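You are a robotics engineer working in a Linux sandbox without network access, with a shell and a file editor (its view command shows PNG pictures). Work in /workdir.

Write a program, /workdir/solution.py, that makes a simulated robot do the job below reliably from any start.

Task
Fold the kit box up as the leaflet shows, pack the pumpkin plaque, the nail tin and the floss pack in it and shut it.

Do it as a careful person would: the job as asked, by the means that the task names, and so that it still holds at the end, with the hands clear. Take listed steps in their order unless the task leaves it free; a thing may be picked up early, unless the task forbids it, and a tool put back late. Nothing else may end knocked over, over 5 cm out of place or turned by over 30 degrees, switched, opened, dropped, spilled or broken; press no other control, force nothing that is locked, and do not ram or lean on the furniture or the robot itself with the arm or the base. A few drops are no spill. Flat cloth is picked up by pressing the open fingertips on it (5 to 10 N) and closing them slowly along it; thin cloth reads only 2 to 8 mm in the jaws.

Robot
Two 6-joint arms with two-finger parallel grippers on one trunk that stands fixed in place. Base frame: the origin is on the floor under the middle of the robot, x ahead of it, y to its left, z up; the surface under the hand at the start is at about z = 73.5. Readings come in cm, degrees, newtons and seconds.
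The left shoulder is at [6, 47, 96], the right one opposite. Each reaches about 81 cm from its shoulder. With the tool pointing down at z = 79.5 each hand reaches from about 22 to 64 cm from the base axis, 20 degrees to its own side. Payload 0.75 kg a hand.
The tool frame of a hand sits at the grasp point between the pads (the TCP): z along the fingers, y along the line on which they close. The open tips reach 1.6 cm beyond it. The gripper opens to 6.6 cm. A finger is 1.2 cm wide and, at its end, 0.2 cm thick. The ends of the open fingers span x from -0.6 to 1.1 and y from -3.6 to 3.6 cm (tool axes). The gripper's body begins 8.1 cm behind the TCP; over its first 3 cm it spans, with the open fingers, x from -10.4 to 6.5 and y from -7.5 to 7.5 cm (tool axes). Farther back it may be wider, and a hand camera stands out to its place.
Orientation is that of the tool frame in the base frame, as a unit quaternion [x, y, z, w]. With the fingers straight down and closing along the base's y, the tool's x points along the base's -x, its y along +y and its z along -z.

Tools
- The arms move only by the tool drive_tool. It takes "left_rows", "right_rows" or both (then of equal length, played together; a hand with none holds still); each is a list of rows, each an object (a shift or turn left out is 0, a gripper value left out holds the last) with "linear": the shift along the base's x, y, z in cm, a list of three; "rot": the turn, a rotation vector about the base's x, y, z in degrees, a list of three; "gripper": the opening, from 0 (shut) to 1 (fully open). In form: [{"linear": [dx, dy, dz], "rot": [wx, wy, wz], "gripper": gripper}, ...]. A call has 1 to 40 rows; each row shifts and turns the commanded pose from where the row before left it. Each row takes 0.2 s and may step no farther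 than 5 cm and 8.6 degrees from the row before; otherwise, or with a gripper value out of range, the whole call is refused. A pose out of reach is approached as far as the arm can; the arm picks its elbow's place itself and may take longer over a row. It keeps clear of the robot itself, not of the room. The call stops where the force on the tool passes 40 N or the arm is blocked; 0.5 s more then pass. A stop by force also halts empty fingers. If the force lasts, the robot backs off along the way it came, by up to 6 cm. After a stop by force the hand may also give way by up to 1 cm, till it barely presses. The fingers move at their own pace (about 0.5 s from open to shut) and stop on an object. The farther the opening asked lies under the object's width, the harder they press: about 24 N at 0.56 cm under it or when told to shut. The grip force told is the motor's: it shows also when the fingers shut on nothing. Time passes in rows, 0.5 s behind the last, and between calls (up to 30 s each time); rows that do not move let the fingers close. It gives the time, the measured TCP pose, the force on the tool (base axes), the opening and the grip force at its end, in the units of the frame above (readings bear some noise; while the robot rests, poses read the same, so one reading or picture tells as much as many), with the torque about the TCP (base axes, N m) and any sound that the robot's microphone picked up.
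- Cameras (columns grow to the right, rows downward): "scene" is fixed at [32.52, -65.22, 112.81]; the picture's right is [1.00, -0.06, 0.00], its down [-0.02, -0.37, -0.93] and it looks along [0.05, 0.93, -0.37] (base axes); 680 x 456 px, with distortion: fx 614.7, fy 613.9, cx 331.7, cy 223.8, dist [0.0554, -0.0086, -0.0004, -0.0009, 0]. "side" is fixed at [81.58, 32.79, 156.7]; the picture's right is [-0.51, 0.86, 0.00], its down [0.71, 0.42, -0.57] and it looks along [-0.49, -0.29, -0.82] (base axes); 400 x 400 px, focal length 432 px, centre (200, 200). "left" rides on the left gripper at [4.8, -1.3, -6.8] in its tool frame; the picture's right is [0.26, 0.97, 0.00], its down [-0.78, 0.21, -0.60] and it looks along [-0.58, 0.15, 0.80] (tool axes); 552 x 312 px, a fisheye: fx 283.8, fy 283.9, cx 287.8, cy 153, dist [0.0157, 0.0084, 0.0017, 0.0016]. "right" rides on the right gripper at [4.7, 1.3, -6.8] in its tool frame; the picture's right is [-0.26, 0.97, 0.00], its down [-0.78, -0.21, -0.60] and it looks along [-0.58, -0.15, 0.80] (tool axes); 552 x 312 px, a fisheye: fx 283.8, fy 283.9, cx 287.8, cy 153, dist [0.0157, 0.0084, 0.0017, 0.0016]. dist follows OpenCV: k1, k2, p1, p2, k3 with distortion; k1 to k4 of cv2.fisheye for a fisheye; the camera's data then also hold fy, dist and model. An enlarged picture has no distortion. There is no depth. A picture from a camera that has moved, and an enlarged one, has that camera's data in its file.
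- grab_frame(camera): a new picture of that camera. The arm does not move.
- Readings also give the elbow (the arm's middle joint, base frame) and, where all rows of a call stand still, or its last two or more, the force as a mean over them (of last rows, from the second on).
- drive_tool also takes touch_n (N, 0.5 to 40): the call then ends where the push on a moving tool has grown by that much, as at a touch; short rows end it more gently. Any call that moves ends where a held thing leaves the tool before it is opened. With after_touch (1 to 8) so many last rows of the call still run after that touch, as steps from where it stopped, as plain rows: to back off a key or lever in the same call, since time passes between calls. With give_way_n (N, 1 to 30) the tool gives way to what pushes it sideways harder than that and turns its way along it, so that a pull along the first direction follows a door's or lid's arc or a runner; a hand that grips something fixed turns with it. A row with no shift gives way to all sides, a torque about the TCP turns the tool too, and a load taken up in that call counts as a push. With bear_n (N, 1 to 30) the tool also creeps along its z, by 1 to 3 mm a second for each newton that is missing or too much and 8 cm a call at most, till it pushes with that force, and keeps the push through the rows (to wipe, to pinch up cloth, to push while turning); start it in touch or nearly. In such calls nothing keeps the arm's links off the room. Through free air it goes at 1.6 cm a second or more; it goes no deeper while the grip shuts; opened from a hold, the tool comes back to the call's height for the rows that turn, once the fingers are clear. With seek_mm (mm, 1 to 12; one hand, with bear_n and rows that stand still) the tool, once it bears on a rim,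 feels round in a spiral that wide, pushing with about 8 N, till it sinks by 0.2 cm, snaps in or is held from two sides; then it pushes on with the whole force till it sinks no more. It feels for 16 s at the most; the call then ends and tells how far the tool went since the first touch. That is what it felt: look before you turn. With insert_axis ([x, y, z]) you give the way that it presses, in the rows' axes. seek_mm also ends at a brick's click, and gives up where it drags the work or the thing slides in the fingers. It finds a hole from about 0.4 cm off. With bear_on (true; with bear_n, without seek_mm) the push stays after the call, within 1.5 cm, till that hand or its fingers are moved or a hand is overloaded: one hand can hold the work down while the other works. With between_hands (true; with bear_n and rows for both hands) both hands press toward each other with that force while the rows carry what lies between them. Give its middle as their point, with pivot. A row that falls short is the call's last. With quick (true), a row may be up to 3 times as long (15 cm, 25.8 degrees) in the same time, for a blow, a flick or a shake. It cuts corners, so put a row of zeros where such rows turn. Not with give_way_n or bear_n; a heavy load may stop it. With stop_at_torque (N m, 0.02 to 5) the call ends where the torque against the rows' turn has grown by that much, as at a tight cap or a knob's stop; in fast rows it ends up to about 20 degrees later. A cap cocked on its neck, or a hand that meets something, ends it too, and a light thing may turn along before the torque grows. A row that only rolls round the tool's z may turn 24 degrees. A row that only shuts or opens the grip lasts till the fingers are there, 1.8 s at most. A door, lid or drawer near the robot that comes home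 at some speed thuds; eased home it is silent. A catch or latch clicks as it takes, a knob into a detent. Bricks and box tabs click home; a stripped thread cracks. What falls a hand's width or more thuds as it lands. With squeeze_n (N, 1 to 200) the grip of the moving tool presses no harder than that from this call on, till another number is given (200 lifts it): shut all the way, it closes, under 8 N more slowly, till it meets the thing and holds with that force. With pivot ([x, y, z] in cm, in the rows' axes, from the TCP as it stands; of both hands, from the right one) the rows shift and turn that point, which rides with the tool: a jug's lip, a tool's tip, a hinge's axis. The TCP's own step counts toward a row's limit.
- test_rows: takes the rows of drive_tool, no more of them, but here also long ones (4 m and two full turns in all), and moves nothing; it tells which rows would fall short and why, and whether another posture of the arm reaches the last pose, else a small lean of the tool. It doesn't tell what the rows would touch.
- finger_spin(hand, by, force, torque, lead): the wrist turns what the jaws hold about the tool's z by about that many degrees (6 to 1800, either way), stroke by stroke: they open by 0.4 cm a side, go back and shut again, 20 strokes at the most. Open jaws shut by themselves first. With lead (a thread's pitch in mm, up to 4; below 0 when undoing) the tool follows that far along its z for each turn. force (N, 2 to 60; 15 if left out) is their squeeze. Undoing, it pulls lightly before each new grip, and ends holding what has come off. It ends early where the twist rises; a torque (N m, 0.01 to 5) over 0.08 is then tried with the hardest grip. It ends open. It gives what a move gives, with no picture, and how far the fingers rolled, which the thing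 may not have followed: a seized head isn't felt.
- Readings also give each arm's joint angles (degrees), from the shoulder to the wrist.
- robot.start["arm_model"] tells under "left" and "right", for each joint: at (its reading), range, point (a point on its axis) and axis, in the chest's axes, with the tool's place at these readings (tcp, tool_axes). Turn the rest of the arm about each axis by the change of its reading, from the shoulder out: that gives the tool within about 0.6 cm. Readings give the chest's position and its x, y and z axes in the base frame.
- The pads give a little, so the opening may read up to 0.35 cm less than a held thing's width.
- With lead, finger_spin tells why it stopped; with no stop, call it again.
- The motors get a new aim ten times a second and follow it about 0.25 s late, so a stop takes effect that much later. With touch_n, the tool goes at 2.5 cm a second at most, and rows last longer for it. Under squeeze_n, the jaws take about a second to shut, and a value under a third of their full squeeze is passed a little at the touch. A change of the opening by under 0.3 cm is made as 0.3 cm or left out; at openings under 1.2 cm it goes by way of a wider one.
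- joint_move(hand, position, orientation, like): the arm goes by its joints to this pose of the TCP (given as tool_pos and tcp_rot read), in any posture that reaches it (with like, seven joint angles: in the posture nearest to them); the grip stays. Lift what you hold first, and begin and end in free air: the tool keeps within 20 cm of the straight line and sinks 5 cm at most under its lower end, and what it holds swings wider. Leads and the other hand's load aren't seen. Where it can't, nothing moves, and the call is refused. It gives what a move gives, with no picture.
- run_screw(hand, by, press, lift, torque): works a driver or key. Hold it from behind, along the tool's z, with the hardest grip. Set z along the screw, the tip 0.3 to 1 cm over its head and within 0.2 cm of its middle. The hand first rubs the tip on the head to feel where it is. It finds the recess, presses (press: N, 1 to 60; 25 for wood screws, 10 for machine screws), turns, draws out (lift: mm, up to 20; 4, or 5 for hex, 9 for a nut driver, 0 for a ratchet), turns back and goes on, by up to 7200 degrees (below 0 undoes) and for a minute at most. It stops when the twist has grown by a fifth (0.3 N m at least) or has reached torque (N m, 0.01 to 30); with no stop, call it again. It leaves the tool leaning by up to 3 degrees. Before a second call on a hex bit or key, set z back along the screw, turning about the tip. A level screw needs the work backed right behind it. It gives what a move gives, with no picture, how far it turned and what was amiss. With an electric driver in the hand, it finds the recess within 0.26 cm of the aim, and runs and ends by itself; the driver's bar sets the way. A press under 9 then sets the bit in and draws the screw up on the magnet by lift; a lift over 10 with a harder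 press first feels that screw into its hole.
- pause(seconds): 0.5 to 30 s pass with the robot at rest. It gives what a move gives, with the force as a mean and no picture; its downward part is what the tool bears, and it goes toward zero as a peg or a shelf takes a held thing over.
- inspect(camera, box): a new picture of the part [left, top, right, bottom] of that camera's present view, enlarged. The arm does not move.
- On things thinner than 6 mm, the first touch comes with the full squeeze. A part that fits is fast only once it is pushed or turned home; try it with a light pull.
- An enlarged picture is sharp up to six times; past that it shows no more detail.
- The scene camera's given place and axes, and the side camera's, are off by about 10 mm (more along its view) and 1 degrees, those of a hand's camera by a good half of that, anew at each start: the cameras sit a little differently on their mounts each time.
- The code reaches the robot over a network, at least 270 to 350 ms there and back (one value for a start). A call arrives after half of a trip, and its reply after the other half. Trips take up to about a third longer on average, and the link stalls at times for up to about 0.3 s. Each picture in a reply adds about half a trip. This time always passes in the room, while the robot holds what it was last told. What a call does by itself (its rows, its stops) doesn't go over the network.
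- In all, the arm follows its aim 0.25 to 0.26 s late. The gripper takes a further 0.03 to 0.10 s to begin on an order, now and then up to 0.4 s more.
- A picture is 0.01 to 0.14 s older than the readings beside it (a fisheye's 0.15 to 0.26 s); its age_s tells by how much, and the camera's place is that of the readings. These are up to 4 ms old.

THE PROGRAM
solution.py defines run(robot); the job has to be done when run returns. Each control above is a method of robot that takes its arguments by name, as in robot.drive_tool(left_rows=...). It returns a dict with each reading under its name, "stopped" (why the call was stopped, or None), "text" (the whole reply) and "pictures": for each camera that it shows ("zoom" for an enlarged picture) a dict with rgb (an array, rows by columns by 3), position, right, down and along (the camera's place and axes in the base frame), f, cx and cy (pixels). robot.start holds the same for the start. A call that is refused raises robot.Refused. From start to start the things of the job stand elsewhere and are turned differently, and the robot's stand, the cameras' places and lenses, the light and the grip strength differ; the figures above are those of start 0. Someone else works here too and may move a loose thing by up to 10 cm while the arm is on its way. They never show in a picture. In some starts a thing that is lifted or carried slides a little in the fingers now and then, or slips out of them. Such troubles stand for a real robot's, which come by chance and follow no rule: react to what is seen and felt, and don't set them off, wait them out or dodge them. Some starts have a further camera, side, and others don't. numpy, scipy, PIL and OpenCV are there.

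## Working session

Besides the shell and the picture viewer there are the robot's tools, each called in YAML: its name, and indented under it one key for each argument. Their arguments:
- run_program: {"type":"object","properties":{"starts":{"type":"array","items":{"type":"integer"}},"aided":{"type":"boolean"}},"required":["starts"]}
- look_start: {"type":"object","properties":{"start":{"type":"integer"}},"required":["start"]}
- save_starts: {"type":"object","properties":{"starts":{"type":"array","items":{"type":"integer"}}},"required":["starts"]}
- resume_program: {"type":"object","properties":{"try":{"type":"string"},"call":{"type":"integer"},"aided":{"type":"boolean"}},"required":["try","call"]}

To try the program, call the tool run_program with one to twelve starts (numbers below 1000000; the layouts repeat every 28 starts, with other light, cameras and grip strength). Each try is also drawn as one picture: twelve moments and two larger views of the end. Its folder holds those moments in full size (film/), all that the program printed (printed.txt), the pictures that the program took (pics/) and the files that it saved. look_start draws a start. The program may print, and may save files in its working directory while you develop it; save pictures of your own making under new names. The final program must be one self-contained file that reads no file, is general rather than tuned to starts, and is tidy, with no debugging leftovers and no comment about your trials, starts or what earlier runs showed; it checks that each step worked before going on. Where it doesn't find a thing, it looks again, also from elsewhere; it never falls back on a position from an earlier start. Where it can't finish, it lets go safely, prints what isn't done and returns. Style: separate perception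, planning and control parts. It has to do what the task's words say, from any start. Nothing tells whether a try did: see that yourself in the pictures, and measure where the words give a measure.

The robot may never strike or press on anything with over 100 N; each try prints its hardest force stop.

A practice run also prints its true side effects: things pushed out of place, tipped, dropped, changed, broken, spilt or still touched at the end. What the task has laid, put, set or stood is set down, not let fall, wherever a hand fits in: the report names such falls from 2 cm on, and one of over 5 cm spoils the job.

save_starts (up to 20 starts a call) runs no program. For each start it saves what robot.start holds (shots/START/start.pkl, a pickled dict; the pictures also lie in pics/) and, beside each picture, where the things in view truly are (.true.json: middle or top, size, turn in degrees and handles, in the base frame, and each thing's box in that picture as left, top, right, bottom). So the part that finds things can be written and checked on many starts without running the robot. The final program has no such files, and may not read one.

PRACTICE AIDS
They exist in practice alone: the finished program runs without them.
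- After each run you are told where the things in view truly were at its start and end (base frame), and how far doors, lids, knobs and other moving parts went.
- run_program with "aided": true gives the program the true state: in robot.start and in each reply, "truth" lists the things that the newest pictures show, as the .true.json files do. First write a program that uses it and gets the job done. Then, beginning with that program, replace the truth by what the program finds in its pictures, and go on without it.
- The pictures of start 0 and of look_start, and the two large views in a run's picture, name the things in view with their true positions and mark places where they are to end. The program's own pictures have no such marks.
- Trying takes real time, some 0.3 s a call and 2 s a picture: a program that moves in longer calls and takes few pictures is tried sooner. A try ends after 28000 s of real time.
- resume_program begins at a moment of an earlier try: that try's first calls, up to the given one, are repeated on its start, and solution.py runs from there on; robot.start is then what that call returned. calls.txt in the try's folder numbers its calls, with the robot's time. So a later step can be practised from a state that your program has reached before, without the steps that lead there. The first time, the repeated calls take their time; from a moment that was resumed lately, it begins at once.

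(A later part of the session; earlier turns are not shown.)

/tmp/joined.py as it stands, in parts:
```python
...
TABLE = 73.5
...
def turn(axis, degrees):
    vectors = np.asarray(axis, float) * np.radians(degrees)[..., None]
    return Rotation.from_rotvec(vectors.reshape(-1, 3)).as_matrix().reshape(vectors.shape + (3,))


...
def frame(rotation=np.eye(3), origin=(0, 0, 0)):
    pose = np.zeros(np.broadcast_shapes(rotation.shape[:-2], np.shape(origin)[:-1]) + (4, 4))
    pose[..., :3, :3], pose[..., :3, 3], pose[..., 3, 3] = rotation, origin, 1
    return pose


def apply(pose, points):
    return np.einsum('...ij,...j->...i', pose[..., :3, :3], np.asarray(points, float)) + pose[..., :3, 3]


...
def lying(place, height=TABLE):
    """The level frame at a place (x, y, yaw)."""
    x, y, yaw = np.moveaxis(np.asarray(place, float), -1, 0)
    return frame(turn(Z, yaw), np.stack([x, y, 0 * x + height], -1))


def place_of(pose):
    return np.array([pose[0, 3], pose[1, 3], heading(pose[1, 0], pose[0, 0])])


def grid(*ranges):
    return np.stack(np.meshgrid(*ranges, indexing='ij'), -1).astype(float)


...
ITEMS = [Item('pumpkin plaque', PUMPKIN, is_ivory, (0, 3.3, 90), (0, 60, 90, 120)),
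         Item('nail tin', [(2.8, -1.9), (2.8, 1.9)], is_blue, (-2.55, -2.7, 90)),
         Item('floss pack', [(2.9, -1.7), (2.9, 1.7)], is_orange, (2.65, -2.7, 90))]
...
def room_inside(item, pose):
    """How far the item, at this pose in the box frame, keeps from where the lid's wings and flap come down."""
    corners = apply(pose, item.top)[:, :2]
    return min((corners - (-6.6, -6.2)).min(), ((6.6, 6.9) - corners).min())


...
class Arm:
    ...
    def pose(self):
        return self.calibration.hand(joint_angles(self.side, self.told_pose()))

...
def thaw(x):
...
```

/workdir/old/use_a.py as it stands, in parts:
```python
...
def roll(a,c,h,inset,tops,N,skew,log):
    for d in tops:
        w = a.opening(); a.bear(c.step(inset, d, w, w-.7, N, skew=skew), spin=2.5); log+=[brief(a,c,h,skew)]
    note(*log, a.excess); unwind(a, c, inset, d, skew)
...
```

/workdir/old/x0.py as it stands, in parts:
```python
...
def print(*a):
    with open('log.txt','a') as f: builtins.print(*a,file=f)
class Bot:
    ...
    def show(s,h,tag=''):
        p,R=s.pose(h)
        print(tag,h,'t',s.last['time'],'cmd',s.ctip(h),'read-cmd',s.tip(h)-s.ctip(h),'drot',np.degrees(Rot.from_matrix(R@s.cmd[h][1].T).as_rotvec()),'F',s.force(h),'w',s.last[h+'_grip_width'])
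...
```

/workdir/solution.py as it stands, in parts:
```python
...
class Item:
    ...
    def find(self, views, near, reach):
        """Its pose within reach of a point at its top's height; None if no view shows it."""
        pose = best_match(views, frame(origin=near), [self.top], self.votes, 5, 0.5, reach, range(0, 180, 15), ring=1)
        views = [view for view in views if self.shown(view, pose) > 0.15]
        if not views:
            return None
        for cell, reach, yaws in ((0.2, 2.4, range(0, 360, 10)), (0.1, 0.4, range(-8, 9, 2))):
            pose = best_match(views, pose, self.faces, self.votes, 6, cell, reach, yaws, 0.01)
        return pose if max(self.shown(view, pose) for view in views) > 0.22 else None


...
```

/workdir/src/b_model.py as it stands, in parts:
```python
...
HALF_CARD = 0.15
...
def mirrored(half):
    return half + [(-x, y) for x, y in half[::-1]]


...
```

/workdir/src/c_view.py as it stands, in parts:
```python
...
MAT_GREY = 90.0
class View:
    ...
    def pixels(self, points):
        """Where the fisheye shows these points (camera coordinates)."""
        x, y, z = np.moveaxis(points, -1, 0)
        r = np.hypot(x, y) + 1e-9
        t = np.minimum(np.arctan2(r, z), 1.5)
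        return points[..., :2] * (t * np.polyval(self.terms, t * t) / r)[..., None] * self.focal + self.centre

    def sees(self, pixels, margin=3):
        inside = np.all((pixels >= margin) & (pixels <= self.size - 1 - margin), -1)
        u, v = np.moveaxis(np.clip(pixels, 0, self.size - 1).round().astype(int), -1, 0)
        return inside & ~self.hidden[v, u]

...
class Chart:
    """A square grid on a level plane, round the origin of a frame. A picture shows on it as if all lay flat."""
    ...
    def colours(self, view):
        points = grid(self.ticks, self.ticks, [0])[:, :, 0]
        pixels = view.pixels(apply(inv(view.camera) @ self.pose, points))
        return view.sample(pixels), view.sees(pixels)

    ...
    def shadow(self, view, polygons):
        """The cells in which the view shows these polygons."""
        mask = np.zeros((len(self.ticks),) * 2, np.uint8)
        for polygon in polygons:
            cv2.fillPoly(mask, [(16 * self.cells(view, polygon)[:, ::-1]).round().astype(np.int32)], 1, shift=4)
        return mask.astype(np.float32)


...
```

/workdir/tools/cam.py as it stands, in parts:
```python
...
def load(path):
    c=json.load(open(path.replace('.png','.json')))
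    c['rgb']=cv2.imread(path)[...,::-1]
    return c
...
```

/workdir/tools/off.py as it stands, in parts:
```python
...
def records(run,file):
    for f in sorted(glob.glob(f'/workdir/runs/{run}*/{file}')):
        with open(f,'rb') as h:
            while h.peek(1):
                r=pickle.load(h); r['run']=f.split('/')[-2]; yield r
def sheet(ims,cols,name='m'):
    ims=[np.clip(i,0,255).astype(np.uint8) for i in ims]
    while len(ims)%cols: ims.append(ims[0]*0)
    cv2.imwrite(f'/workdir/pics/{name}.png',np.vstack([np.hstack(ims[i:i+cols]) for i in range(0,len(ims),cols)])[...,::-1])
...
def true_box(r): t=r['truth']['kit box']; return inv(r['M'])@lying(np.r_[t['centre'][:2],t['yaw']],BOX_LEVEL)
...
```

```bash
cd /workdir && cat > /tmp/a.py <<'EOF'
R=[r for run in ('090','091','092','093','095') for r in records(run,'finds.pkl')]
print(len(R))
r=R[0]; print(r.keys()); print({k:v for k,v in r['truth'].items() if k in [i.name for i in ITEMS]}); print(r['args'])
from collections import Counter
print(Counter((r['name'],r['args'][1]) for r in R))
import os
print(sum(os.path.getsize(f) for f in glob.glob('runs/09*/finds.pkl'))/1e6, sum(os.path.getsize(f) for f in glob.glob('runs/09*/views.pkl'))/1e6)
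print(glob.glob('runs/09*/setup.pkl')[:3], glob.glob('runs/08*/setup.pkl'))
print(os.listdir('runs/094_start64')); print(len(os.listdir('runs/094_start64/pics')), sorted(os.listdir('runs/094_start64/pics'))[:10])
EOF
tools/py /tmp/a.py
```

```text
976
dict_keys(['n', 'truth', 'view', 'name', 'args', 'M', 'run'])
{'pumpkin plaque': {'name': 'pumpkin plaque', 'centre': [50.3, 3.4, 74.3], 'size': [5.7, 5.3, 1.6], 'yaw': -3.0, 'tilt': 0, 'foot_top_z': [73.5, 75.1], 'n': 718}, 'nail tin': {'name': 'nail tin', 'centre': [23.9, -12.2, 74.3], 'size': [5.6, 3.8, 1.6], 'yaw': -166.0, 'tilt': 0, 'foot_top_z': [73.5, 75.1], 'n': 718}, 'floss pack': {'name': 'floss pack', 'centre': [35.8, -10.9, 74.3], 'size': [5.8, 3.4, 1.6], 'yaw': 28.0, 'tilt': 0, 'foot_top_z': [73.5, 75.1], 'n': 718}}
(array([50.9,  3.6, 75.1]), 3)
Counter({('floss pack', 14): 220, ('nail tin', 14): 190, ('pumpkin plaque', 14): 180, ('pumpkin plaque', 3): 143, ('floss pack', 3): 131, ('nail tin', 3): 112})
552.202817 1721.499687
[] ['runs/083_start10/setup.pkl', 'runs/083_start0/setup.pkl', 'runs/083_start19/setup.pkl', 'runs/082_start13/setup.pkl', 'runs/083_start11/setup.pkl', 'runs/083_start6/setup.pkl']
['film', 'calls.txt', 'solution.py', 'printed.txt', 'pics', 'film.png']
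286 ['000_left.json', '000_left.png', '000_right.json', '000_right.png', '000_scene.json', '000_scene.png', '000_side.json', '000_side.png', '006_left.json', '006_left.png']
```

```bash
cd /workdir && cat > tools/idata.py <<'EOF'
BY={i.name:i for i in ITEMS}
def true_item(r,name):
    t=r['truth'].get(name)
    if not t: return None
    return inv(r['M'])@lying(np.r_[t['centre'][:2],t['yaw']],t['foot_top_z'][1])
def in_box(r,name): return room_inside(BY[name],inv(true_box(r))@true_item(r,name))>-2
def all_finds(runs=('090','091','092','093','095')): return [r for run in runs for r in records(run,'finds.pkl')]
def crop(v,p,half=6,cell=0.08):
    c=Chart(frame(origin=p[:3,3]),half,cell); rgb,seen=c.colours(v); return rgb*np.where(seen,1,.5)[...,None]
EOF
cat > /tmp/a.py <<'EOF'
exec(open('tools/idata.py').read())
R=all_finds(); rng=np.random.default_rng(0); ims=[]
for name in BY:
    for inside in (False,True):
        S=[r for r in R if r['name']==name and in_box(r,name)==inside]
        for k in rng.choice(len(S),10,replace=False):
            r=S[k]; ims.append(crop(thaw(r['view']),true_item(r,name))*0.85)
sheet(ims,10)
EOF
tools/py /tmp/a.py
```

```text
(no output)
```

View /workdir/pics/m.png

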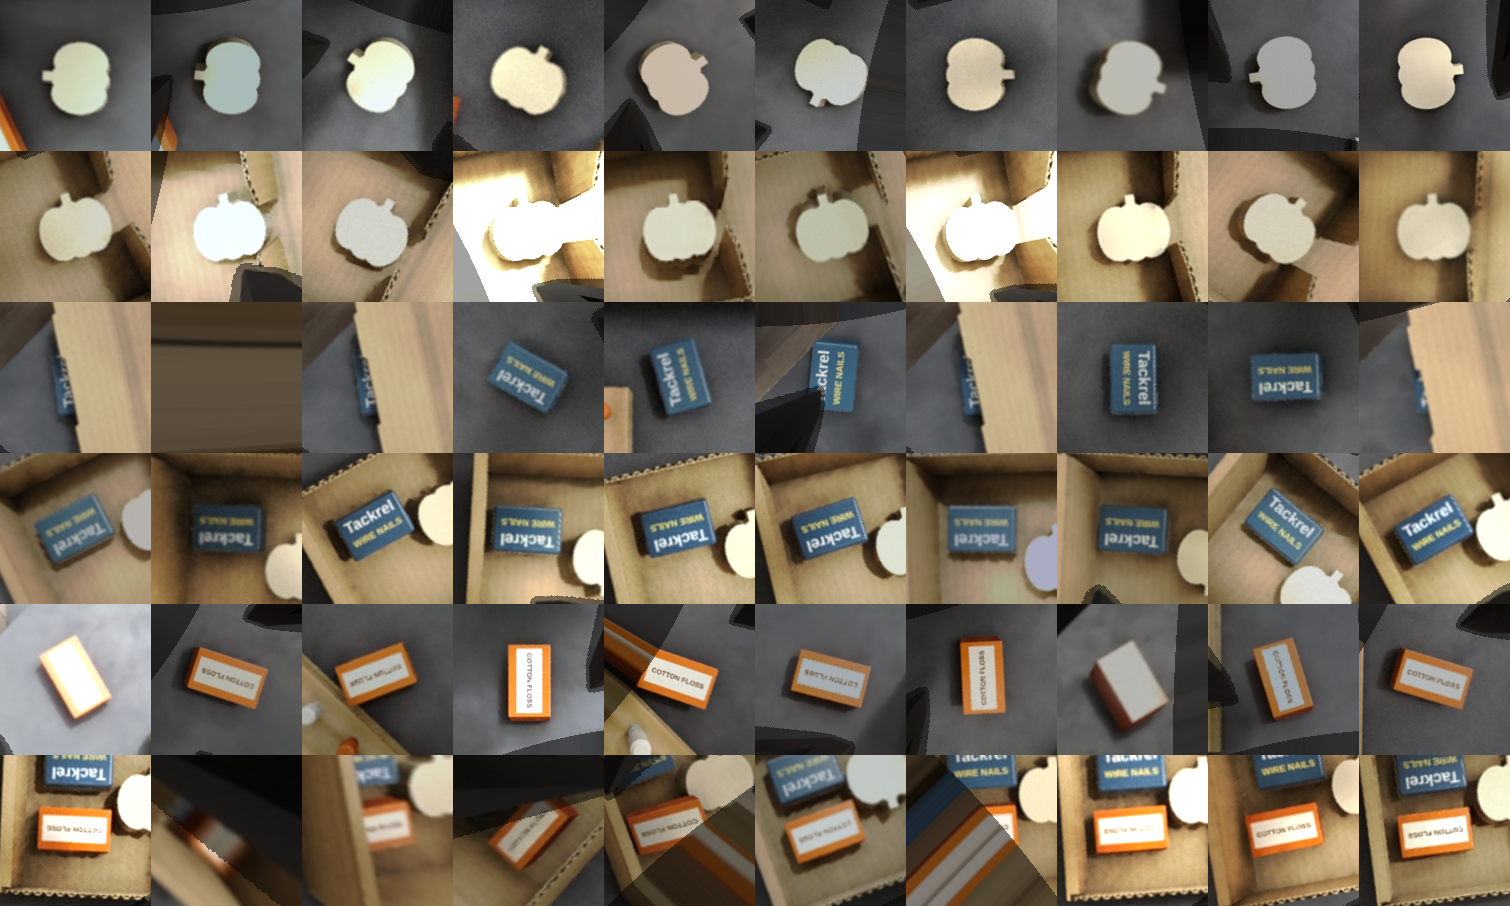

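```bash
cd /workdir && cat > tools/inew.py <<'EOF'
def slopes(picture):
    return np.dstack(np.gradient(cv2.GaussianBlur(np.float32(picture), (0, 0), 1)))
TINT={'pumpkin plaque': lambda c: np.log(c[...,2]+15)/0.4,
      'nail tin': lambda c: (c[...,2]-c[...,0])/(c.sum(-1)+30)/0.15,
      'floss pack': lambda c: (c[...,0]-c[...,1])/(c.sum(-1)+30)/0.13}
SOFT=0.08
def edges(item,view,chart):
    rgb,seen=chart.colours(view); s=slopes(TINT[item.name](rgb))
    return np.float32(s/np.hypot(norm(s,axis=-1,keepdims=True),SOFT)*ndimage.binary_erosion(seen,iterations=2)[...,None])
def scores(item,view,pose,polys,cell,reach,yaws):
    wide,narrow=Chart(pose,6+reach,cell),Chart(pose,6,cell); e=edges(item,view,wide); out=[]
    for yaw in yaws:
        t=slopes(narrow.shadow(view,[p@turn(Z,yaw).T for p in polys])); t/=norm(t,axis=-1).sum()
        out.append(cv2.matchTemplate(e,t,cv2.TM_CCORR))
    return np.array(out)
def match(item,view,pose,polys,cell,reach,yaws,avoid=None):
    s=scores(item,view,pose,polys,cell,reach,yaws); sh=grid(*[np.arange(s.shape[1])*cell-reach]*2,[0])[:,:,0]
    if avoid is not None: s=s-2*(norm((apply(pose,sh)-avoid[:3,3])[...,:2],axis=-1)<4)
    k,i,j=np.unravel_index(s.argmax(),s.shape)
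    return s[k,i,j],pose@frame(turn(Z,yaws[k]),sh[i,j])
def find(item,view,near,reach,avoid=None):
    s0,p=match(item,view,frame(origin=near),[item.top],0.4,round(reach/.4)*.4,range(0,180,15),avoid)
    polys=[item.top] if 'plaque' in item.name else item.faces
    s1,p=match(item,view,p,polys,0.2,1.6,list(range(-20,21,10))+list(range(160,201,10)) if 'plaque' not in item.name else range(0,360,10))
    s2,p=match(item,view,p,polys,0.1,0.4,range(-8,9,2))
    return p,(s0,s1,s2)
EOF
cat > /tmp/a.py <<'EOF'
exec(open('tools/idata.py').read()); exec(open('tools/inew.py').read())
R=all_finds(); out=[]; t0=time.time()
for n,r in enumerate(R):
    if n%2!=int(sys.argv[2]): continue
    v=thaw(r['view']); item=BY[r['name']]; T=true_item(r,item.name); t=r['truth'][item.name]
    p,s=find(item,v,r['args'][0],14); e=place_of(inv(T)@p); e[2]=(e[2]+90)%180-90
    vis=v.sees(v.pixels(apply(inv(v.camera)@T,np.linspace(item.top,np.roll(item.top,-1,0),5).reshape(-1,3)))).mean()
    fal={}
    for it in ITEMS:
        q,f=find(it,v,r['args'][0],14,true_item(r,it.name)); fal[it.name]=(q,f,norm((q-true_item(r,it.name))[:2,3]))
    out.append(dict(k=n,name=item.name,e=e,s=s,p=p,vis=vis,tilt=t['tilt'],fresh=t['n']>=r['n']-1,box=in_box(r,item.name),fal=fal,far=norm((T[:3,3]-r['args'][0])[:2])))
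pickle.dump(out,open(f'/tmp/f{sys.argv[2]}.pkl','wb')); print(time.time()-t0)
EOF
export OMP_NUM_THREADS=1; tools/py /tmp/a.py 0 & sleep 3; tools/py /tmp/a.py 1; wait
cat > /tmp/b.py <<'EOF'
O=sum([pickle.load(open(f'/tmp/f{i}.pkl','rb')) for i in (0,1)],[])
for name in [i.name for i in ITEMS]:
    for box in (0,1):
        S=[o for o in O if o['name']==name and o['box']==box and o['fresh'] and o['vis']>.9 and o['tilt']<5 and o['far']<13]
        e=np.array([o['e'] for o in S]); s=np.array([o['s'] for o in S]); ok=norm(e[:,:2],axis=1)<1
        print(name,box,len(S),'miss',(~ok).sum(),'err',e[ok].mean(0),e[ok].std(0),np.abs(e[ok]).max(0)); print('   ',np.percentile(s[ok],[0,2,10,50],axis=0).T.round(2).tolist())
    f=np.array([o['fal'][name][1] for o in O if o['fal'][name][2]>3.5]); print('  false',np.percentile(f,[50,90,99,100],axis=0).T.round(2).tolist())
EOF
tools/py /tmp/b.py
```

```text
115.05499744415283
117.71169853210449
pumpkin plaque 0 180 miss 4 err [-0.03 -0.01 -0.16] [0.19 0.15 1.78] [0.71 0.52 4.73]
    [[0.6, 0.67, 0.72, 0.77], [0.68, 0.74, 0.8, 0.86], [0.73, 0.8, 0.84, 0.88]]
pumpkin plaque 1 80 miss 3 err [-0.03  0.01 -0.41] [0.13 0.09 1.6 ] [0.29 0.3  4.61]
    [[0.54, 0.59, 0.69, 0.74], [0.7, 0.75, 0.8, 0.85], [0.75, 0.82, 0.85, 0.88]]
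  false [[0.56, 0.69, 0.78, 0.84], [0.5, 0.64, 0.75, 0.81], [0.4, 0.54, 0.67, 0.74]]
nail tin 0 150 miss 29 err [ 0.02  0.02 -0.19] [0.18 0.12 1.36] [0.61 0.47 4.63]
    [[0.55, 0.56, 0.64, 0.77], [0.57, 0.59, 0.67, 0.79], [0.52, 0.57, 0.64, 0.74]]
nail tin 1 53 miss 0 err [0.03 0.04 0.15] [0.12 0.12 1.11] [0.29 0.28 2.68]
    [[0.76, 0.77, 0.78, 0.82], [0.71, 0.78, 0.81, 0.84], [0.71, 0.77, 0.83, 0.89]]
  false [[0.41, 0.65, 0.73, 0.77], [0.37, 0.58, 0.66, 0.68], [0.33, 0.47, 0.57, 0.64]]
floss pack 0 203 miss 73 err [ 0.02 -0.02 -0.07] [0.13 0.13 1.78] [ 0.46  0.61 17.61]
    [[0.39, 0.41, 0.47, 0.56], [0.32, 0.58, 0.75, 0.82], [0.3, 0.7, 0.84, 0.9]]script:6: RuntimeWarning: Mean of empty slice.
numpy/_core/_methods.py:136: RuntimeWarning: invalid value encountered in divide
  ret = um.true_divide(
numpy/_core/_methods.py:222: RuntimeWarning: Degrees of freedom <= 0 for slice
  ret = _var(a, axis=axis, dtype=dtype, out=out, ddof=ddof,
numpy/_core/_methods.py:180: RuntimeWarning: invalid value encountered in divide
  arrmean = um.true_divide(arrmean, div, out=arrmean,
numpy/_core/_methods.py:211: RuntimeWarning: invalid value encountered in divide
  ret = um.true_divide(
Traceback (most recent call last):
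  File "<string>", line 1, in <module>
    from off import *; exec(compile(open(sys.argv[1]).read() if len(sys.argv)>1 else sys.stdin.read(),'script','exec'))
                       ~~~~^^^^^^^^^^^^^^^^^^^^^^^^^^^^^^^^^^^^^^^^^^^^^^^^^^^^^^^^^^^^^^^^^^^^^^^^^^^^^^^^^^^^^^^^^^^^
  File "script", line 6, in <module>
ValueError: zero-size array to reduction operation maximum which has no identity
```

```bash
cd /workdir && python3 - <<'EOF'
s=open('tools/inew.py').read()
i=s.index('TINT='); j=s.index('def edges')
s=s[:i]+'''TINT={'pumpkin plaque': lambda c: np.log(np.maximum(c.min(-1),60))/0.4,
      'nail tin': lambda c: np.clip((c[...,2]-c[...,0])/(c.sum(-1)+30),0,1)/0.1,
      'floss pack': lambda c: np.clip((c[...,0]-c[...,1])/(c.sum(-1)+30),0.06,1)/0.1}
SOFT=0.08
'''+s[j:]
i=s.index('def find')
s=s[:i]+'''def find(item,view,near,reach,avoid=None):
    polys=[item.top] if 'plaque' in item.name else item.faces
    s0,p=match(item,view,frame(origin=near),polys,0.2,reach,range(0,360 if 'plaque' in item.name else 180,10),avoid)
    s1,p=match(item,view,p,polys,0.2,1.6,range(-10,11,5))
    s2,p=match(item,view,p,polys,0.1,0.4,range(-6,7,2))
    return p,(s0,s1,s2)
'''
open('tools/inew.py','w').write(s)
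EOF
export OMP_NUM_THREADS=1; tools/py /tmp/a.py 0 & sleep 3; tools/py /tmp/a.py 1; wait; tools/py /tmp/b.py 2>&1 | head -30
```

```text
217.97186660766602
216.12369012832642
pumpkin plaque 0 180 miss 0 err [-0.02 -0.01 -0.06] [0.19 0.15 1.77] [0.71 0.52 5.01]
    [[0.69, 0.73, 0.83, 0.88], [0.72, 0.78, 0.85, 0.89], [0.77, 0.8, 0.86, 0.89]]
pumpkin plaque 1 80 miss 0 err [-0.03  0.01 -0.6 ] [0.13 0.1  1.44] [0.32 0.29 3.85]
    [[0.68, 0.77, 0.82, 0.87], [0.69, 0.78, 0.82, 0.87], [0.75, 0.82, 0.85, 0.89]]
  false [[0.51, 0.61, 0.7, 0.78], [0.52, 0.62, 0.71, 0.79], [0.41, 0.52, 0.6, 0.7]]
nail tin 0 150 miss 29 err [ 0.02  0.01 -0.22] [0.17 0.12 1.15] [0.57 0.47 5.06]
    [[0.59, 0.65, 0.74, 0.84], [0.6, 0.64, 0.73, 0.84], [0.56, 0.6, 0.69, 0.81]]
nail tin 1 53 miss 1 err [ 0.06  0.06 -0.05] [0.19 0.17 1.76] [0.75 0.53 4.27]
    [[0.59, 0.61, 0.7, 0.76], [0.54, 0.59, 0.68, 0.74], [0.5, 0.5, 0.53, 0.57]]
  false [[0.13, 0.29, 0.46, 0.51], [0.13, 0.29, 0.45, 0.51], [0.11, 0.25, 0.38, 0.41]]
floss pack 0 203 miss 9 err [ 0.02 -0.01 -0.1 ] [0.15 0.12 0.82] [0.75 0.46 2.94]
    [[0.37, 0.44, 0.65, 0.78], [0.37, 0.44, 0.63, 0.78], [0.42, 0.51, 0.74, 0.87]]
floss pack 1 68 miss 4 err [0.   0.   0.66] [0.23 0.16 1.56] [0.87 0.74 5.34]
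    [[0.54, 0.55, 0.6, 0.69], [0.48, 0.57, 0.64, 0.72], [0.58, 0.59, 0.65, 0.71]]
  false [[0.32, 0.52, 0.62, 0.72], [0.31, 0.51, 0.64, 0.76], [0.29, 0.44, 0.55, 0.64]]
```

```bash
cd /workdir && python3 - <<'EOF'
s=open('tools/inew.py').read()
i=s.index('TINT='); j=s.index('def scores')
s=s[:i]+'''TINT={'pumpkin plaque': lambda c: np.log((c.min(-1)+15)/95)/0.4,
      'nail tin': lambda c: ((c[...,2]-c[...,0])/(c.sum(-1)+30)-0.07)/0.1,
      'floss pack': lambda c: ((c[...,0]-c[...,1])/(c.sum(-1)+60)-0.09)/0.1}
SOFT=0.08
def edges(item,view,chart):
    rgb,seen=chart.colours(view); tint=TINT[item.name](rgb); s=slopes(tint)
    near=ndimage.maximum_filter(tint,round(1/chart.cell)|1)>0
    return np.float32(s/np.hypot(norm(s,axis=-1,keepdims=True),SOFT)*(near&ndimage.binary_erosion(seen,iterations=2))[...,None])
'''+s[j:]
open('tools/inew.py','w').write(s)
EOF
export OMP_NUM_THREADS=1; tools/py /tmp/a.py 0 & sleep 3; tools/py /tmp/a.py 1; wait; tools/py /tmp/b.py 2>&1 | head -30
cat > /tmp/c.py <<'EOF'
exec(open('tools/idata.py').read())
R=all_finds(); O=sum([pickle.load(open(f'/tmp/f{i}.pkl','rb')) for i in (0,1)],[]); ims=[]
def pic(o,p,txt):
    im=np.uint8(np.clip(crop(thaw(R[o['k']]['view']),p)*.85,0,255)).copy(); cv2.putText(im,txt,(2,12),0,.4,(0,255,0)); return im
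for name in BY:
    S=sorted([o for o in O if o['name']==name and o['fresh'] and o['vis']>.9 and o['tilt']<5 and o['far']<13 and R[o['k']]['run']!='092_start13'],key=lambda o:o['s'][2]*(norm(o['e'][:2])<1))
    ims+=[pic(o,true_item(R[o['k']],name),f"{o['s'][2]:.2f} e{norm(o['e'][:2]):.1f} {o['k']}") for o in S[:10]]
    S=sorted([o for o in O if o['fal'][name][2]>3.5],key=lambda o:-o['fal'][name][1][2])
    ims+=[pic(o,o['fal'][name][0],f"F {o['fal'][name][1][2]:.2f}") for o in S[:20:2]]
sheet(ims,10)
EOF
tools/py /tmp/c.py
```

```text
242.61399722099304
241.67443752288818
pumpkin plaque 0 180 miss 0 err [-0.02 -0.01  0.02] [0.19 0.16 1.85] [0.71 0.52 4.75]
    [[0.66, 0.72, 0.79, 0.86], [0.68, 0.74, 0.82, 0.87], [0.73, 0.79, 0.83, 0.87]]
pumpkin plaque 1 80 miss 0 err [-0.03  0.01 -0.58] [0.13 0.1  1.55] [0.29 0.29 4.61]
    [[0.67, 0.76, 0.8, 0.85], [0.69, 0.78, 0.81, 0.85], [0.74, 0.81, 0.85, 0.88]]
  false [[0.49, 0.59, 0.69, 0.77], [0.49, 0.6, 0.69, 0.78], [0.4, 0.52, 0.61, 0.7]]
nail tin 0 150 miss 29 err [ 0.01  0.02 -0.24] [0.16 0.12 1.17] [0.57 0.47 5.06]
    [[0.53, 0.57, 0.68, 0.81], [0.5, 0.54, 0.63, 0.76], [0.59, 0.62, 0.7, 0.81]]
nail tin 1 53 miss 1 err [ 0.04  0.04 -0.16] [0.14 0.13 1.08] [0.37 0.31 2.68]
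    [[0.48, 0.56, 0.66, 0.76], [0.47, 0.51, 0.61, 0.68], [0.56, 0.8, 0.88, 0.91]]
  false [[0.0, 0.19, 0.33, 0.39], [0.0, 0.21, 0.3, 0.36], [0.0, 0.23, 0.31, 0.34]]
floss pack 0 203 miss 2 err [ 0.01 -0.01 -0.03] [0.14 0.12 0.86] [0.66 0.44 2.94]
    [[0.33, 0.38, 0.65, 0.81], [0.31, 0.35, 0.62, 0.79], [0.41, 0.45, 0.77, 0.91]]
floss pack 1 68 miss 4 err [0.01 0.   0.32] [0.19 0.17 1.57] [0.5  0.85 4.74]
    [[0.53, 0.57, 0.62, 0.71], [0.46, 0.59, 0.65, 0.73], [0.63, 0.63, 0.67, 0.76]]
  false [[0.3, 0.48, 0.6, 0.7], [0.29, 0.47, 0.6, 0.72], [0.3, 0.44, 0.55, 0.62]]
```

View /workdir/pics/m.png

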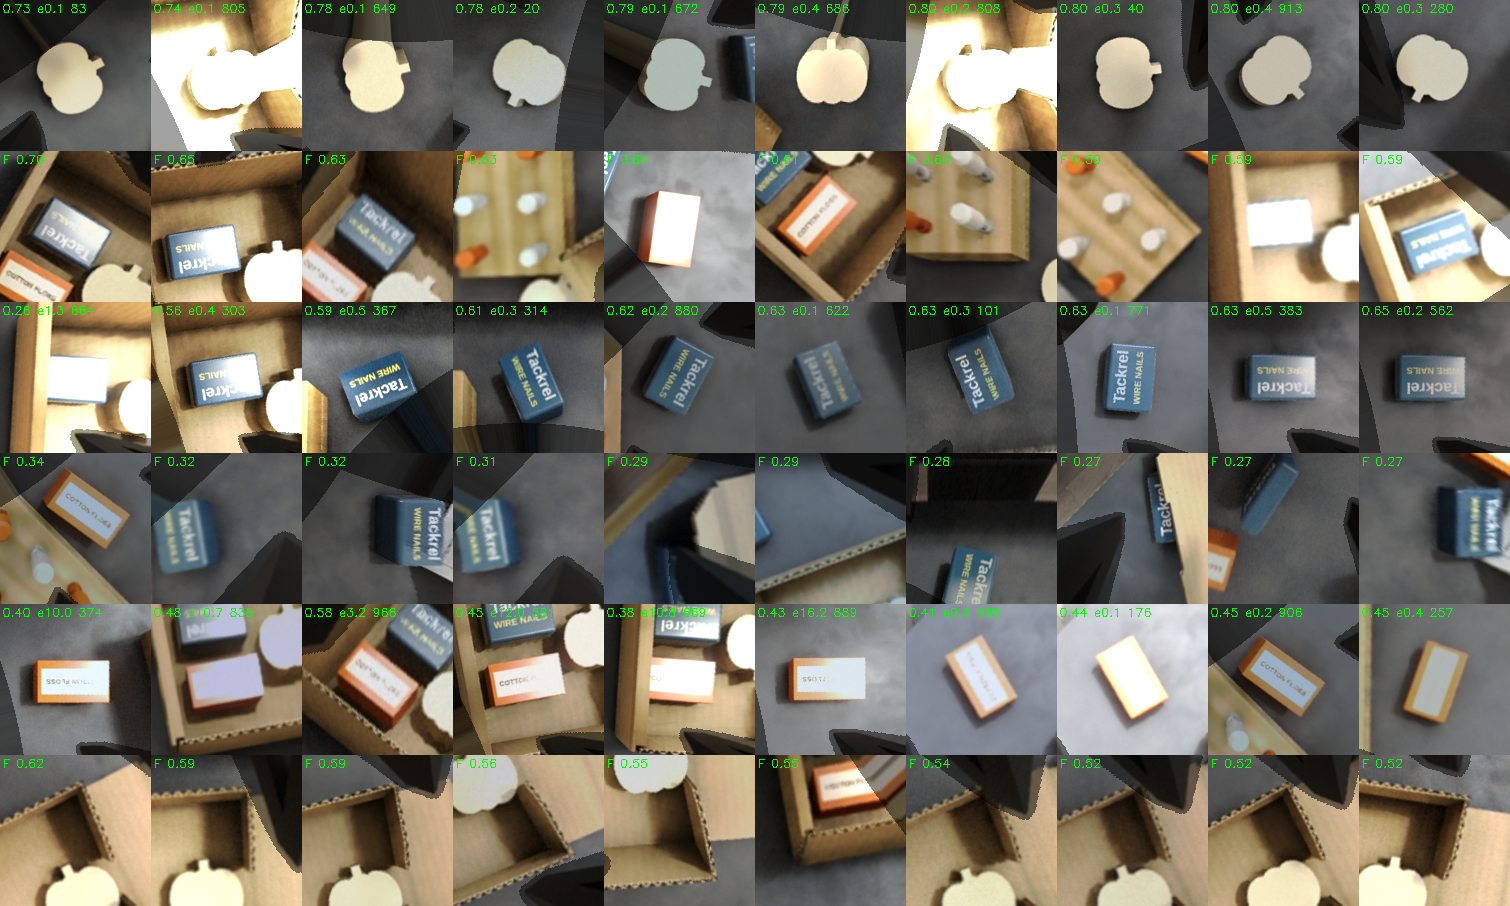

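```bash
cd /workdir && grep -E "slipped|held thing|not grasped" runs/09[0-35]_*/log.txt | grep WITHDRAW | cut -c1-150; cat > /tmp/d.py <<'EOF'
exec(open('tools/idata.py').read())
R=all_finds()
from collections import Counter
print(Counter((r['run'],r['name'],r['truth'][r['name']]['tilt'],tuple(r['truth'][r['name']]['foot_top_z']),in_box(r,r['name'])) for r in R if r['truth'][r['name']]['tilt']>4))
EOF
tools/py /tmp/d.py
```

```text
runs/090_start1/log.txt:753 WITHDRAW Trouble('a move fell short: stopped in row 6 (right hand): the held thing left the tool; the commanded pose is no
runs/090_start2/log.txt:790 WITHDRAW Trouble('the item was not grasped')
runs/090_start4/log.txt:706 WITHDRAW Trouble('the item was not grasped')
runs/090_start7/log.txt:743 WITHDRAW Trouble('the item slipped out')
runs/090_start8/log.txt:763 WITHDRAW Trouble('a move fell short: stopped in row 8 (left hand): the held thing left the tool; the commanded pose is now
runs/091_start10/log.txt:771 WITHDRAW Trouble('a move fell short: stopped in row 6 (left hand): the held thing left the tool; the commanded pose is no
runs/091_start16/log.txt:786 WITHDRAW Trouble('the item was not grasped')
runs/091_start20/log.txt:739 WITHDRAW Trouble('a move fell short: stopped in row 16 (right hand): the held thing left the tool; the commanded pose is 
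runs/091_start20/log.txt:765 WITHDRAW Trouble('the item was not grasped')
runs/091_start20/log.txt:780 WITHDRAW Trouble('the item was not grasped')
runs/091_start20/log.txt:793 WITHDRAW Trouble('the item was not grasped')
runs/091_start20/log.txt:806 WITHDRAW Trouble('the item was not grasped')
runs/091_start20/log.txt:819 WITHDRAW Trouble('the item was not grasped')
runs/091_start20/log.txt:832 WITHDRAW Trouble('the item was not grasped')
runs/091_start21/log.txt:732 WITHDRAW Trouble('the item was not grasped')
runs/092_start0/log.txt:817 WITHDRAW Trouble('the item was not grasped')
runs/092_start13/log.txt:1042 WITHDRAW Trouble('the item was not grasped')
runs/092_start20/log.txt:770 WITHDRAW Trouble('a move fell short: stopped in row 10 (right hand): the held thing left the tool; the commanded pose is 
runs/092_start6/log.txt:761 WITHDRAW Trouble('a move fell short: stopped in row 23 (left hand): the held thing left the tool; the commanded pose is no
runs/092_start8/log.txt:729 WITHDRAW Trouble('a move fell short: stopped in row 11 (right hand): the held thing left the tool; the commanded pose is n
runs/093_start33/log.txt:817 WITHDRAW Trouble('the item was not grasped')
runs/093_start35/log.txt:813 WITHDRAW Trouble('the item slipped out')
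runs/093_start37/log.txt:749 WITHDRAW Trouble('the item was not grasped')
runs/093_start37/log.txt:818 WITHDRAW Trouble('the item slipped out')
runs/093_start41/log.txt:450 WITHDRAW Trouble('the item was not grasped')
runs/093_start46/log.txt:780 WITHDRAW Trouble('the item was not grasped')
runs/093_start46/log.txt:796 WITHDRAW Trouble('a move fell short: stopped in row 10 (left hand): the held thing left the tool; the commanded pose is n
runs/093_start46/log.txt:878 WITHDRAW Trouble('a move fell short: stopped in row 7 (left hand): the held thing left the tool; the commanded pose is no
runs/095_start59/log.txt:787 WITHDRAW Trouble('a move fell short: stopped in row 6 (left hand): the held thing left the tool; the commanded pose is no
runs/095_start70/log.txt:778 WITHDRAW Trouble('the item was not grasped')
runs/095_start73/log.txt:732 WITHDRAW Trouble('the item was not grasped')
Counter({('091_start20', 'nail tin', 90, (73.5, 77.3), np.False_): 19, ('092_start15', 'floss pack', 16, (73.8, 77.0), np.True_): 4, ('091_start11', 'floss pack', 17, (73.8, 77.0), np.True_): 3, ('090_start12', 'nail tin', 17, (73.8, 77.0), np.True_): 1, ('090_start4', 'nail tin', 17, (73.8, 76.9), np.True_): 1, ('090_start4', 'floss pack', 16, (73.8, 77.0), np.True_): 1, ('091_start18', 'nail tin', 17, (73.8, 76.9), np.True_): 1, ('092_start6', 'nail tin', 20, (73.8, 77.2), np.True_): 1, ('093_start38', 'floss pack', 16, (73.8, 77.0), np.True_): 1, ('095_start64', 'floss pack', 16, (73.8, 76.9), np.True_): 1})
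```

```bash
cd /workdir && cat > src/d_items.py <<'EOF'


# ---------------------------------------------------------------- the things to be packed
# An item's frame lies in its top face, with y across its narrow way.
ITEM_HEIGHT, ITEM_RADIUS = 1.6, 3.4
ITEM_TOP = TABLE + ITEM_HEIGHT


# Tints: above 0 for an item's colour, and lower by about 1 for the mat and the card.
def paleness(rgb):
    return 2.5 * np.log((rgb.min(-1) + 15) / (MAT_GREY + 5))


def blueness(rgb):
    return (rgb[..., 2] - 1.2 * rgb[..., 0] - 5) / 30


def orangeness(rgb):
    return (rgb[..., 0] - 1.15 * rgb[..., 1] - 22) / 45


def slopes(picture):
    return np.dstack(np.gradient(cv2.GaussianBlur(np.float32(picture), (0, 0), 1)))


def prism(top, height):
    """Its faces, the top one first."""
    return [top] + [np.array([a, b, b - height * Z, a - height * Z]) for a, b in zip(top, np.roll(top, -1, 0))]


class Item:
    """A prism that is known by its outline, along which its tint falls off; least is the share that has to show.

    slot is its place (x, y, yaw) in the box, grips are a hand's yaws on it.
    """

    def __init__(self, name, half_outline, tint, least, slot, grips=(0, 90)):
        self.name, self.tint, self.least, self.slot = name, tint, least, lying(slot, HALF_CARD + ITEM_HEIGHT)
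        self.grips = np.add.outer((0, 180), grips).ravel()
        self.top = np.array([(x, y, 0) for x, y in mirrored(half_outline)])
        self.half = np.abs(self.top).max(0) + ITEM_HEIGHT * Z
        self.faces, width = prism(self.top, ITEM_HEIGHT), 2 * self.half[1]
        on_edge = prism(self.top * (1, ITEM_HEIGHT / width, 1) + (width - ITEM_HEIGHT) * Z, width)
        self.postures = [self.faces] + [on_edge] * (len(self.top) == 4)

    def edges(self, view, chart):
        """The ways in which the tint rises; their length nears 1 at a clear edge."""
        rgb, seen = chart.colours(view)
        tint = self.tint(rgb)
        slope, tinted = slopes(tint), ndimage.maximum_filter(tint, 2 * round(0.5 / chart.cell) + 1) > 0
        weight = tinted * ndimage.minimum_filter(seen, 5) / np.hypot(norm(slope, axis=-1), 0.08)
        return np.float32(slope * weight[..., None])

    def match(self, views, pose, postures, cell, reach, yaws, pull=0.0):
        """The pose near the given one at which the outline fits best, and the share of it that the best view shows."""
        wide, narrow = Chart(pose, 6 + reach, cell), Chart(pose, 6, cell)
        edges = [self.edges(view, wide) for view in views]
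        shifts, matches = grid(*[np.arange(-reach, reach + cell / 2, cell)] * 2, [0])[:, :, 0], []
        for faces, yaw in itertools.product(postures, yaws):
            faces = [face @ turn(Z, yaw).T for face in faces]
            outlines = [slopes(narrow.shadow(view, faces) + narrow.shadow(view, faces[:1])) for view in views]
            shares = np.array([cv2.matchTemplate(seen, outline, cv2.TM_CCORR) / (norm(outline, axis=-1).sum() + 1)
                               for seen, outline in zip(edges, outlines)])
            merit = np.cbrt(np.sum(shares * shares * shares, 0)) - pull * norm(shifts, axis=-1) / reach
            i, j = np.unravel_index(merit.argmax(), merit.shape)
            matches.append((merit[i, j], pose @ frame(turn(Z, yaw), shifts[i, j]), shares[:, i, j].max()))
        return max(matches, key=lambda match: match[0])[1:]

    def find(self, views, near, reach):
        """Its pose within reach of a point at its top's height; None if no view shows it."""
        for faces in self.postures:
            pose, _ = self.match(views, frame(origin=near), [faces[:1]], 0.2, reach, range(0, 360, 10), 0.1)
            pose, _ = self.match(views, pose, [faces], 0.2, 1.6, range(-10, 11, 5))
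            pose, share = self.match(views, pose, [faces], 0.1, 0.4, range(-6, 7, 2))
            if share > self.least:
                return pose


PUMPKIN = [(0.9, -2.65), (2.2, -2.1), (2.85, -0.9), (2.85, 0.2), (2.2, 1.35), (1.2, 1.8), (0.45, 1.7), (0.4, 2.65)]
ITEMS = [Item('pumpkin plaque', PUMPKIN, paleness, 0.65, (0, 3.3, 90), (0, 60, 90, 120)),
         Item('nail tin', [(2.8, -1.9), (2.8, 1.9)], blueness, 0.5, (-2.55, -2.7, 90)),
         Item('floss pack', [(2.9, -1.7), (2.9, 1.7)], orangeness, 0.5, (2.65, -2.7, 90))]
EOF
cat > /tmp/a.py <<'EOF'
exec(open('tools/idata.py').read())
R=all_finds(); out=[]; t0=time.time()
def find(item,v,near,faces):
    p,s0=item.match([v],frame(origin=near),[faces[:1]],.2,14,range(0,360 if 'plaque' in item.name else 180,10),.1)
    p,s1=item.match([v],p,[faces],.2,1.6,range(-10,11,5)); p,s2=item.match([v],p,[faces],.1,.4,range(-6,7,2)); return p,(s0,s1,s2)
for n,r in enumerate(R):
    if n%2!=int(sys.argv[2]) or r['run']=='092_start13' and n%6>1: continue
    v=thaw(r['view']); item=BY[r['name']]; T=true_item(r,item.name); t=r['truth'][item.name]
    res=[find(item,v,r['args'][0],f) for f in item.postures]; p,s=res[-1 if t['tilt']>80 else 0]; e=place_of(inv(T)@p); e[2]=(e[2]+90)%180-90
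    vis=v.sees(v.pixels(apply(inv(v.camera)@T,np.linspace(item.top,np.roll(item.top,-1,0),5).reshape(-1,3)))).mean()
    fal={}
    for it in ITEMS[n//2%3:][:1]:
        w=copy.copy(v); m=np.uint8(v.hidden); P=true_item(r,it.name); cv2.fillPoly(m,[cv2.convexHull(np.int32(v.pixels(apply(inv(v.camera)@P,np.vstack(it.faces)*1.3))))],1); w.hidden=m>0
        fal[it.name]=[(q,f,norm((q-P)[:2,3])) for q,f in [find(it,w,r['args'][0],fc) for fc in it.postures]]
    out.append(dict(k=n,run=r['run'],name=item.name,e=e,s=s,p=p,res=res,vis=vis,tilt=t['tilt'],fresh=t['n']>=r['n']-1,box=in_box(r,item.name),fal=fal,far=norm((T[:3,3]-r['args'][0])[:2])))
pickle.dump(out,open(f'/tmp/f{sys.argv[2]}.pkl','wb')); print(time.time()-t0)
EOF
cat > /tmp/b.py <<'EOF'
O=sum([pickle.load(open(f'/tmp/f{i}.pkl','rb')) for i in (0,1)],[])
for name in [i.name for i in ITEMS]:
    for box in (0,1):
        S=[o for o in O if o['name']==name and o['box']==box and o['fresh'] and o['vis']>.9 and o['tilt']<5 and o['far']<13 and o['run']!='092_start13']
        e=np.array([o['e'] for o in S]); s=np.array([o['s'] for o in S]); ok=norm(e[:,:2],axis=1)<1
        print(name,box,len(S),'miss',(~ok).sum(),'err',e[ok].mean(0),e[ok].std(0),np.abs(e[ok]).max(0)); print('   ',np.percentile(s[ok],[0,2,10,50],axis=0).T.round(2)[::2].ravel())
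    for k in (0,-1):
        f=np.array([o['fal'][name][k][1] for o in O if name in o['fal'] and o['fal'][name][k][2]>3.5]); print('  false',np.percentile(f,[50,90,99,100],axis=0).T.round(2)[::2].ravel())
print([(o['tilt'],round(float(norm(o['e'][:2])),1),[round(float(x[1][2]),2) for x in o['res']]) for o in O if o['tilt']>5])
EOF
export OMP_NUM_THREADS=1; tools/py /tmp/a.py 0 & sleep 3; tools/py /tmp/a.py 1; wait; tools/py /tmp/b.py 2>&1 | head -30
```

```text
191.26482915878296
193.907785654068
pumpkin plaque 0 177 miss 0 err [-0.01 -0.01 -0.17] [0.19 0.16 1.76] [0.7  0.52 5.14]
    [0.61 0.68 0.78 0.85 0.67 0.73 0.78 0.85]
pumpkin plaque 1 79 miss 0 err [-0.01  0.02 -0.06] [0.15 0.12 1.85] [0.31 0.34 3.94]
    [0.67 0.73 0.79 0.84 0.62 0.67 0.75 0.85]
  false [0.46 0.56 0.64 0.7  0.35 0.45 0.53 0.55]
  false [0.46 0.56 0.64 0.7  0.35 0.45 0.53 0.55]
nail tin 0 120 miss 0 err [ 0.    0.02 -0.17] [0.19 0.12 0.9 ] [0.67 0.47 2.79]
    [0.51 0.62 0.74 0.84 0.62 0.65 0.73 0.85]
nail tin 1 52 miss 0 err [0.01 0.04 0.27] [0.17 0.1  1.02] [0.68 0.28 2.68]
    [0.19 0.52 0.7  0.79 0.27 0.55 0.91 0.94]
  false [0.   0.   0.   0.32 0.   0.   0.   0.34]
  false [0.   0.   0.   0.45 0.   0.   0.   0.5 ]
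floss pack 0 197 miss 1 err [ 0.01  0.01 -0.2 ] [0.17 0.14 0.9 ] [0.65 0.55 4.38]
    [0.32 0.37 0.54 0.76 0.34 0.45 0.69 0.9 ]
floss pack 1 67 miss 2 err [-0.01 -0.   -0.16] [0.15 0.12 1.35] [0.46 0.41 5.27]
    [0.32 0.38 0.68 0.74 0.26 0.44 0.79 0.9 ]
  false [0.19 0.31 0.51 0.55 0.21 0.31 0.42 0.43]
  false [0.28 0.48 0.61 0.63 0.26 0.38 0.47 0.49]
[(17, 0.2, [0.94, 0.72]), (16, 0.1, [0.86, 0.49]), (17, 0.2, [0.86, 0.51]), (17, 0.3, [0.87, 0.47]), (17, 0.1, [0.9, 0.59]), (90, 0.1, [0.44, 0.86]), (90, 0.2, [0.46, 0.81]), (90, 0.1, [0.36, 0.75]), (90, 0.2, [0.3, 0.71]), (90, 0.1, [0.44, 0.76]), (90, 0.1, [0.5, 0.83]), (90, 0.2, [0.5, 0.8]), (90, 0.2, [0.43, 0.8]), (90, 0.1, [0.42, 0.86]), (16, 0.1, [0.44, 0.42]), (16, 0.8, [0.72, 0.55]), (16, 0.2, [0.83, 0.58]), (16, 0.4, [0.89, 0.52]), (17, 0.2, [0.92, 0.66]), (17, 0.4, [0.59, 0.24]), (90, 0.3, [0.28, 0.47]), (90, 0.2, [0.32, 0.73]), (90, 0.2, [0.4, 0.74]), (90, 0.1, [0.44, 0.8]), (90, 0.2, [0.45, 0.83]), (90, 0.2, [0.34, 0.74]), (90, 0.2, [0.37, 0.69]), (90, 0.1, [0.32, 0.67]), (90, 0.2, [0.35, 0.61]), (90, 0.2, [0.35, 0.66]), (16, 0.1, [0.78, 0.53]), (16, 0.2, [0.76, 0.52]), (20, 0.1, [0.93, 0.67])]
```

```bash
cd /workdir && cat > /tmp/c.py <<'EOF'
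exec(open('tools/idata.py').read())
R=all_finds(); O=sum([pickle.load(open(f'/tmp/f{i}.pkl','rb')) for i in (0,1)],[]); ims=[]
def pic(o,p,txt):
    im=np.uint8(np.clip(crop(thaw(R[o['k']]['view']),p)*.7,0,255)).copy(); cv2.putText(im,txt,(2,12),0,.4,(0,255,0)); return im
S=[o for o in O if o['fresh'] and o['vis']>.9 and o['tilt']<5 and o['far']<13 and o['run']!='092_start13']
W=sorted([o for o in S if o['s'][2]<.6],key=lambda o:o['k'])
for run,name in sorted({(o['run'],o['name']) for o in W}): print(run,name,[(R[o['k']]['args'][1],round(float(o['s'][2]),2)) for o in sorted(S,key=lambda o:o['k']) if o['run']==run and o['name']==name])
sheet([pic(o,true_item(R[o['k']],o['name']),f"{o['s'][2]:.2f} {o['run'][1:3]}_{o['run'][9:]} {o['k']}") for o in W[:20]],10)
EOF
tools/py /tmp/c.py
```

```text
090_start12 floss pack [(3, 0.87), (14, 0.9), (3, 0.58), (14, 0.9), (3, 0.67), (14, 0.9), (3, 0.65), (14, 0.89), (14, 0.88)]
090_start8 floss pack [(3, 0.86), (14, 0.72), (14, 0.76), (3, 0.81), (14, 0.46), (14, 0.78), (3, 0.83), (14, 0.49), (14, 0.8), (3, 0.81), (14, 0.5), (14, 0.8), (3, 0.75), (14, 0.41), (14, 0.8), (3, 0.81), (14, 0.5), (14, 0.8), (3, 0.84), (14, 0.82), (14, 0.82)]
091_start16 floss pack [(3, 0.41), (14, 0.42), (14, 0.77), (14, 0.94), (3, 0.92), (14, 0.93)]
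091_start19 nail tin [(3, 0.8), (14, 0.88), (3, 0.8), (14, 0.94), (3, 0.55), (14, 0.95), (14, 0.94)]
091_start22 floss pack [(14, 0.89), (3, 0.45), (14, 0.93), (14, 0.85)]
091_start23 floss pack [(3, 0.8), (3, 0.76), (14, 0.93), (3, 0.55), (14, 0.9), (14, 0.9)]
092_start27 floss pack [(3, 0.91), (14, 0.94), (3, 0.95), (14, 0.94), (14, 0.92), (14, 0.93), (14, 0.93), (3, 0.42), (14, 0.93), (14, 0.88), (14, 0.93), (14, 0.89)]
093_start30 floss pack [(3, 0.93), (14, 0.94), (3, 0.8), (14, 0.93), (3, 0.58), (14, 0.95), (14, 0.87)]
093_start32 floss pack [(3, 0.91), (14, 0.88), (3, 0.39), (14, 0.92), (14, 0.9)]
093_start32 nail tin [(3, 0.82), (14, 0.94), (3, 0.27), (14, 0.9), (14, 0.94)]
093_start43 floss pack [(3, 0.9), (3, 0.92), (14, 0.85), (14, 0.72), (3, 0.93), (14, 0.74), (14, 0.26), (14, 0.84)]
095_start59 floss pack [(3, 0.88), (14, 0.94), (3, 0.44), (14, 0.87), (14, 0.89), (14, 0.9), (14, 0.49)]
095_start64 floss pack [(3, 0.9), (3, 0.34), (14, 0.9), (14, 0.81), (14, 0.64), (3, 0.9)]
095_start70 floss pack [(3, 0.75), (14, 0.92), (3, 0.54), (14, 0.92), (14, 0.9)]
095_start73 floss pack [(14, 0.93), (3, 0.85), (14, 0.95), (14, 0.9), (14, 0.75), (14, 0.36), (14, 0.9)]
```

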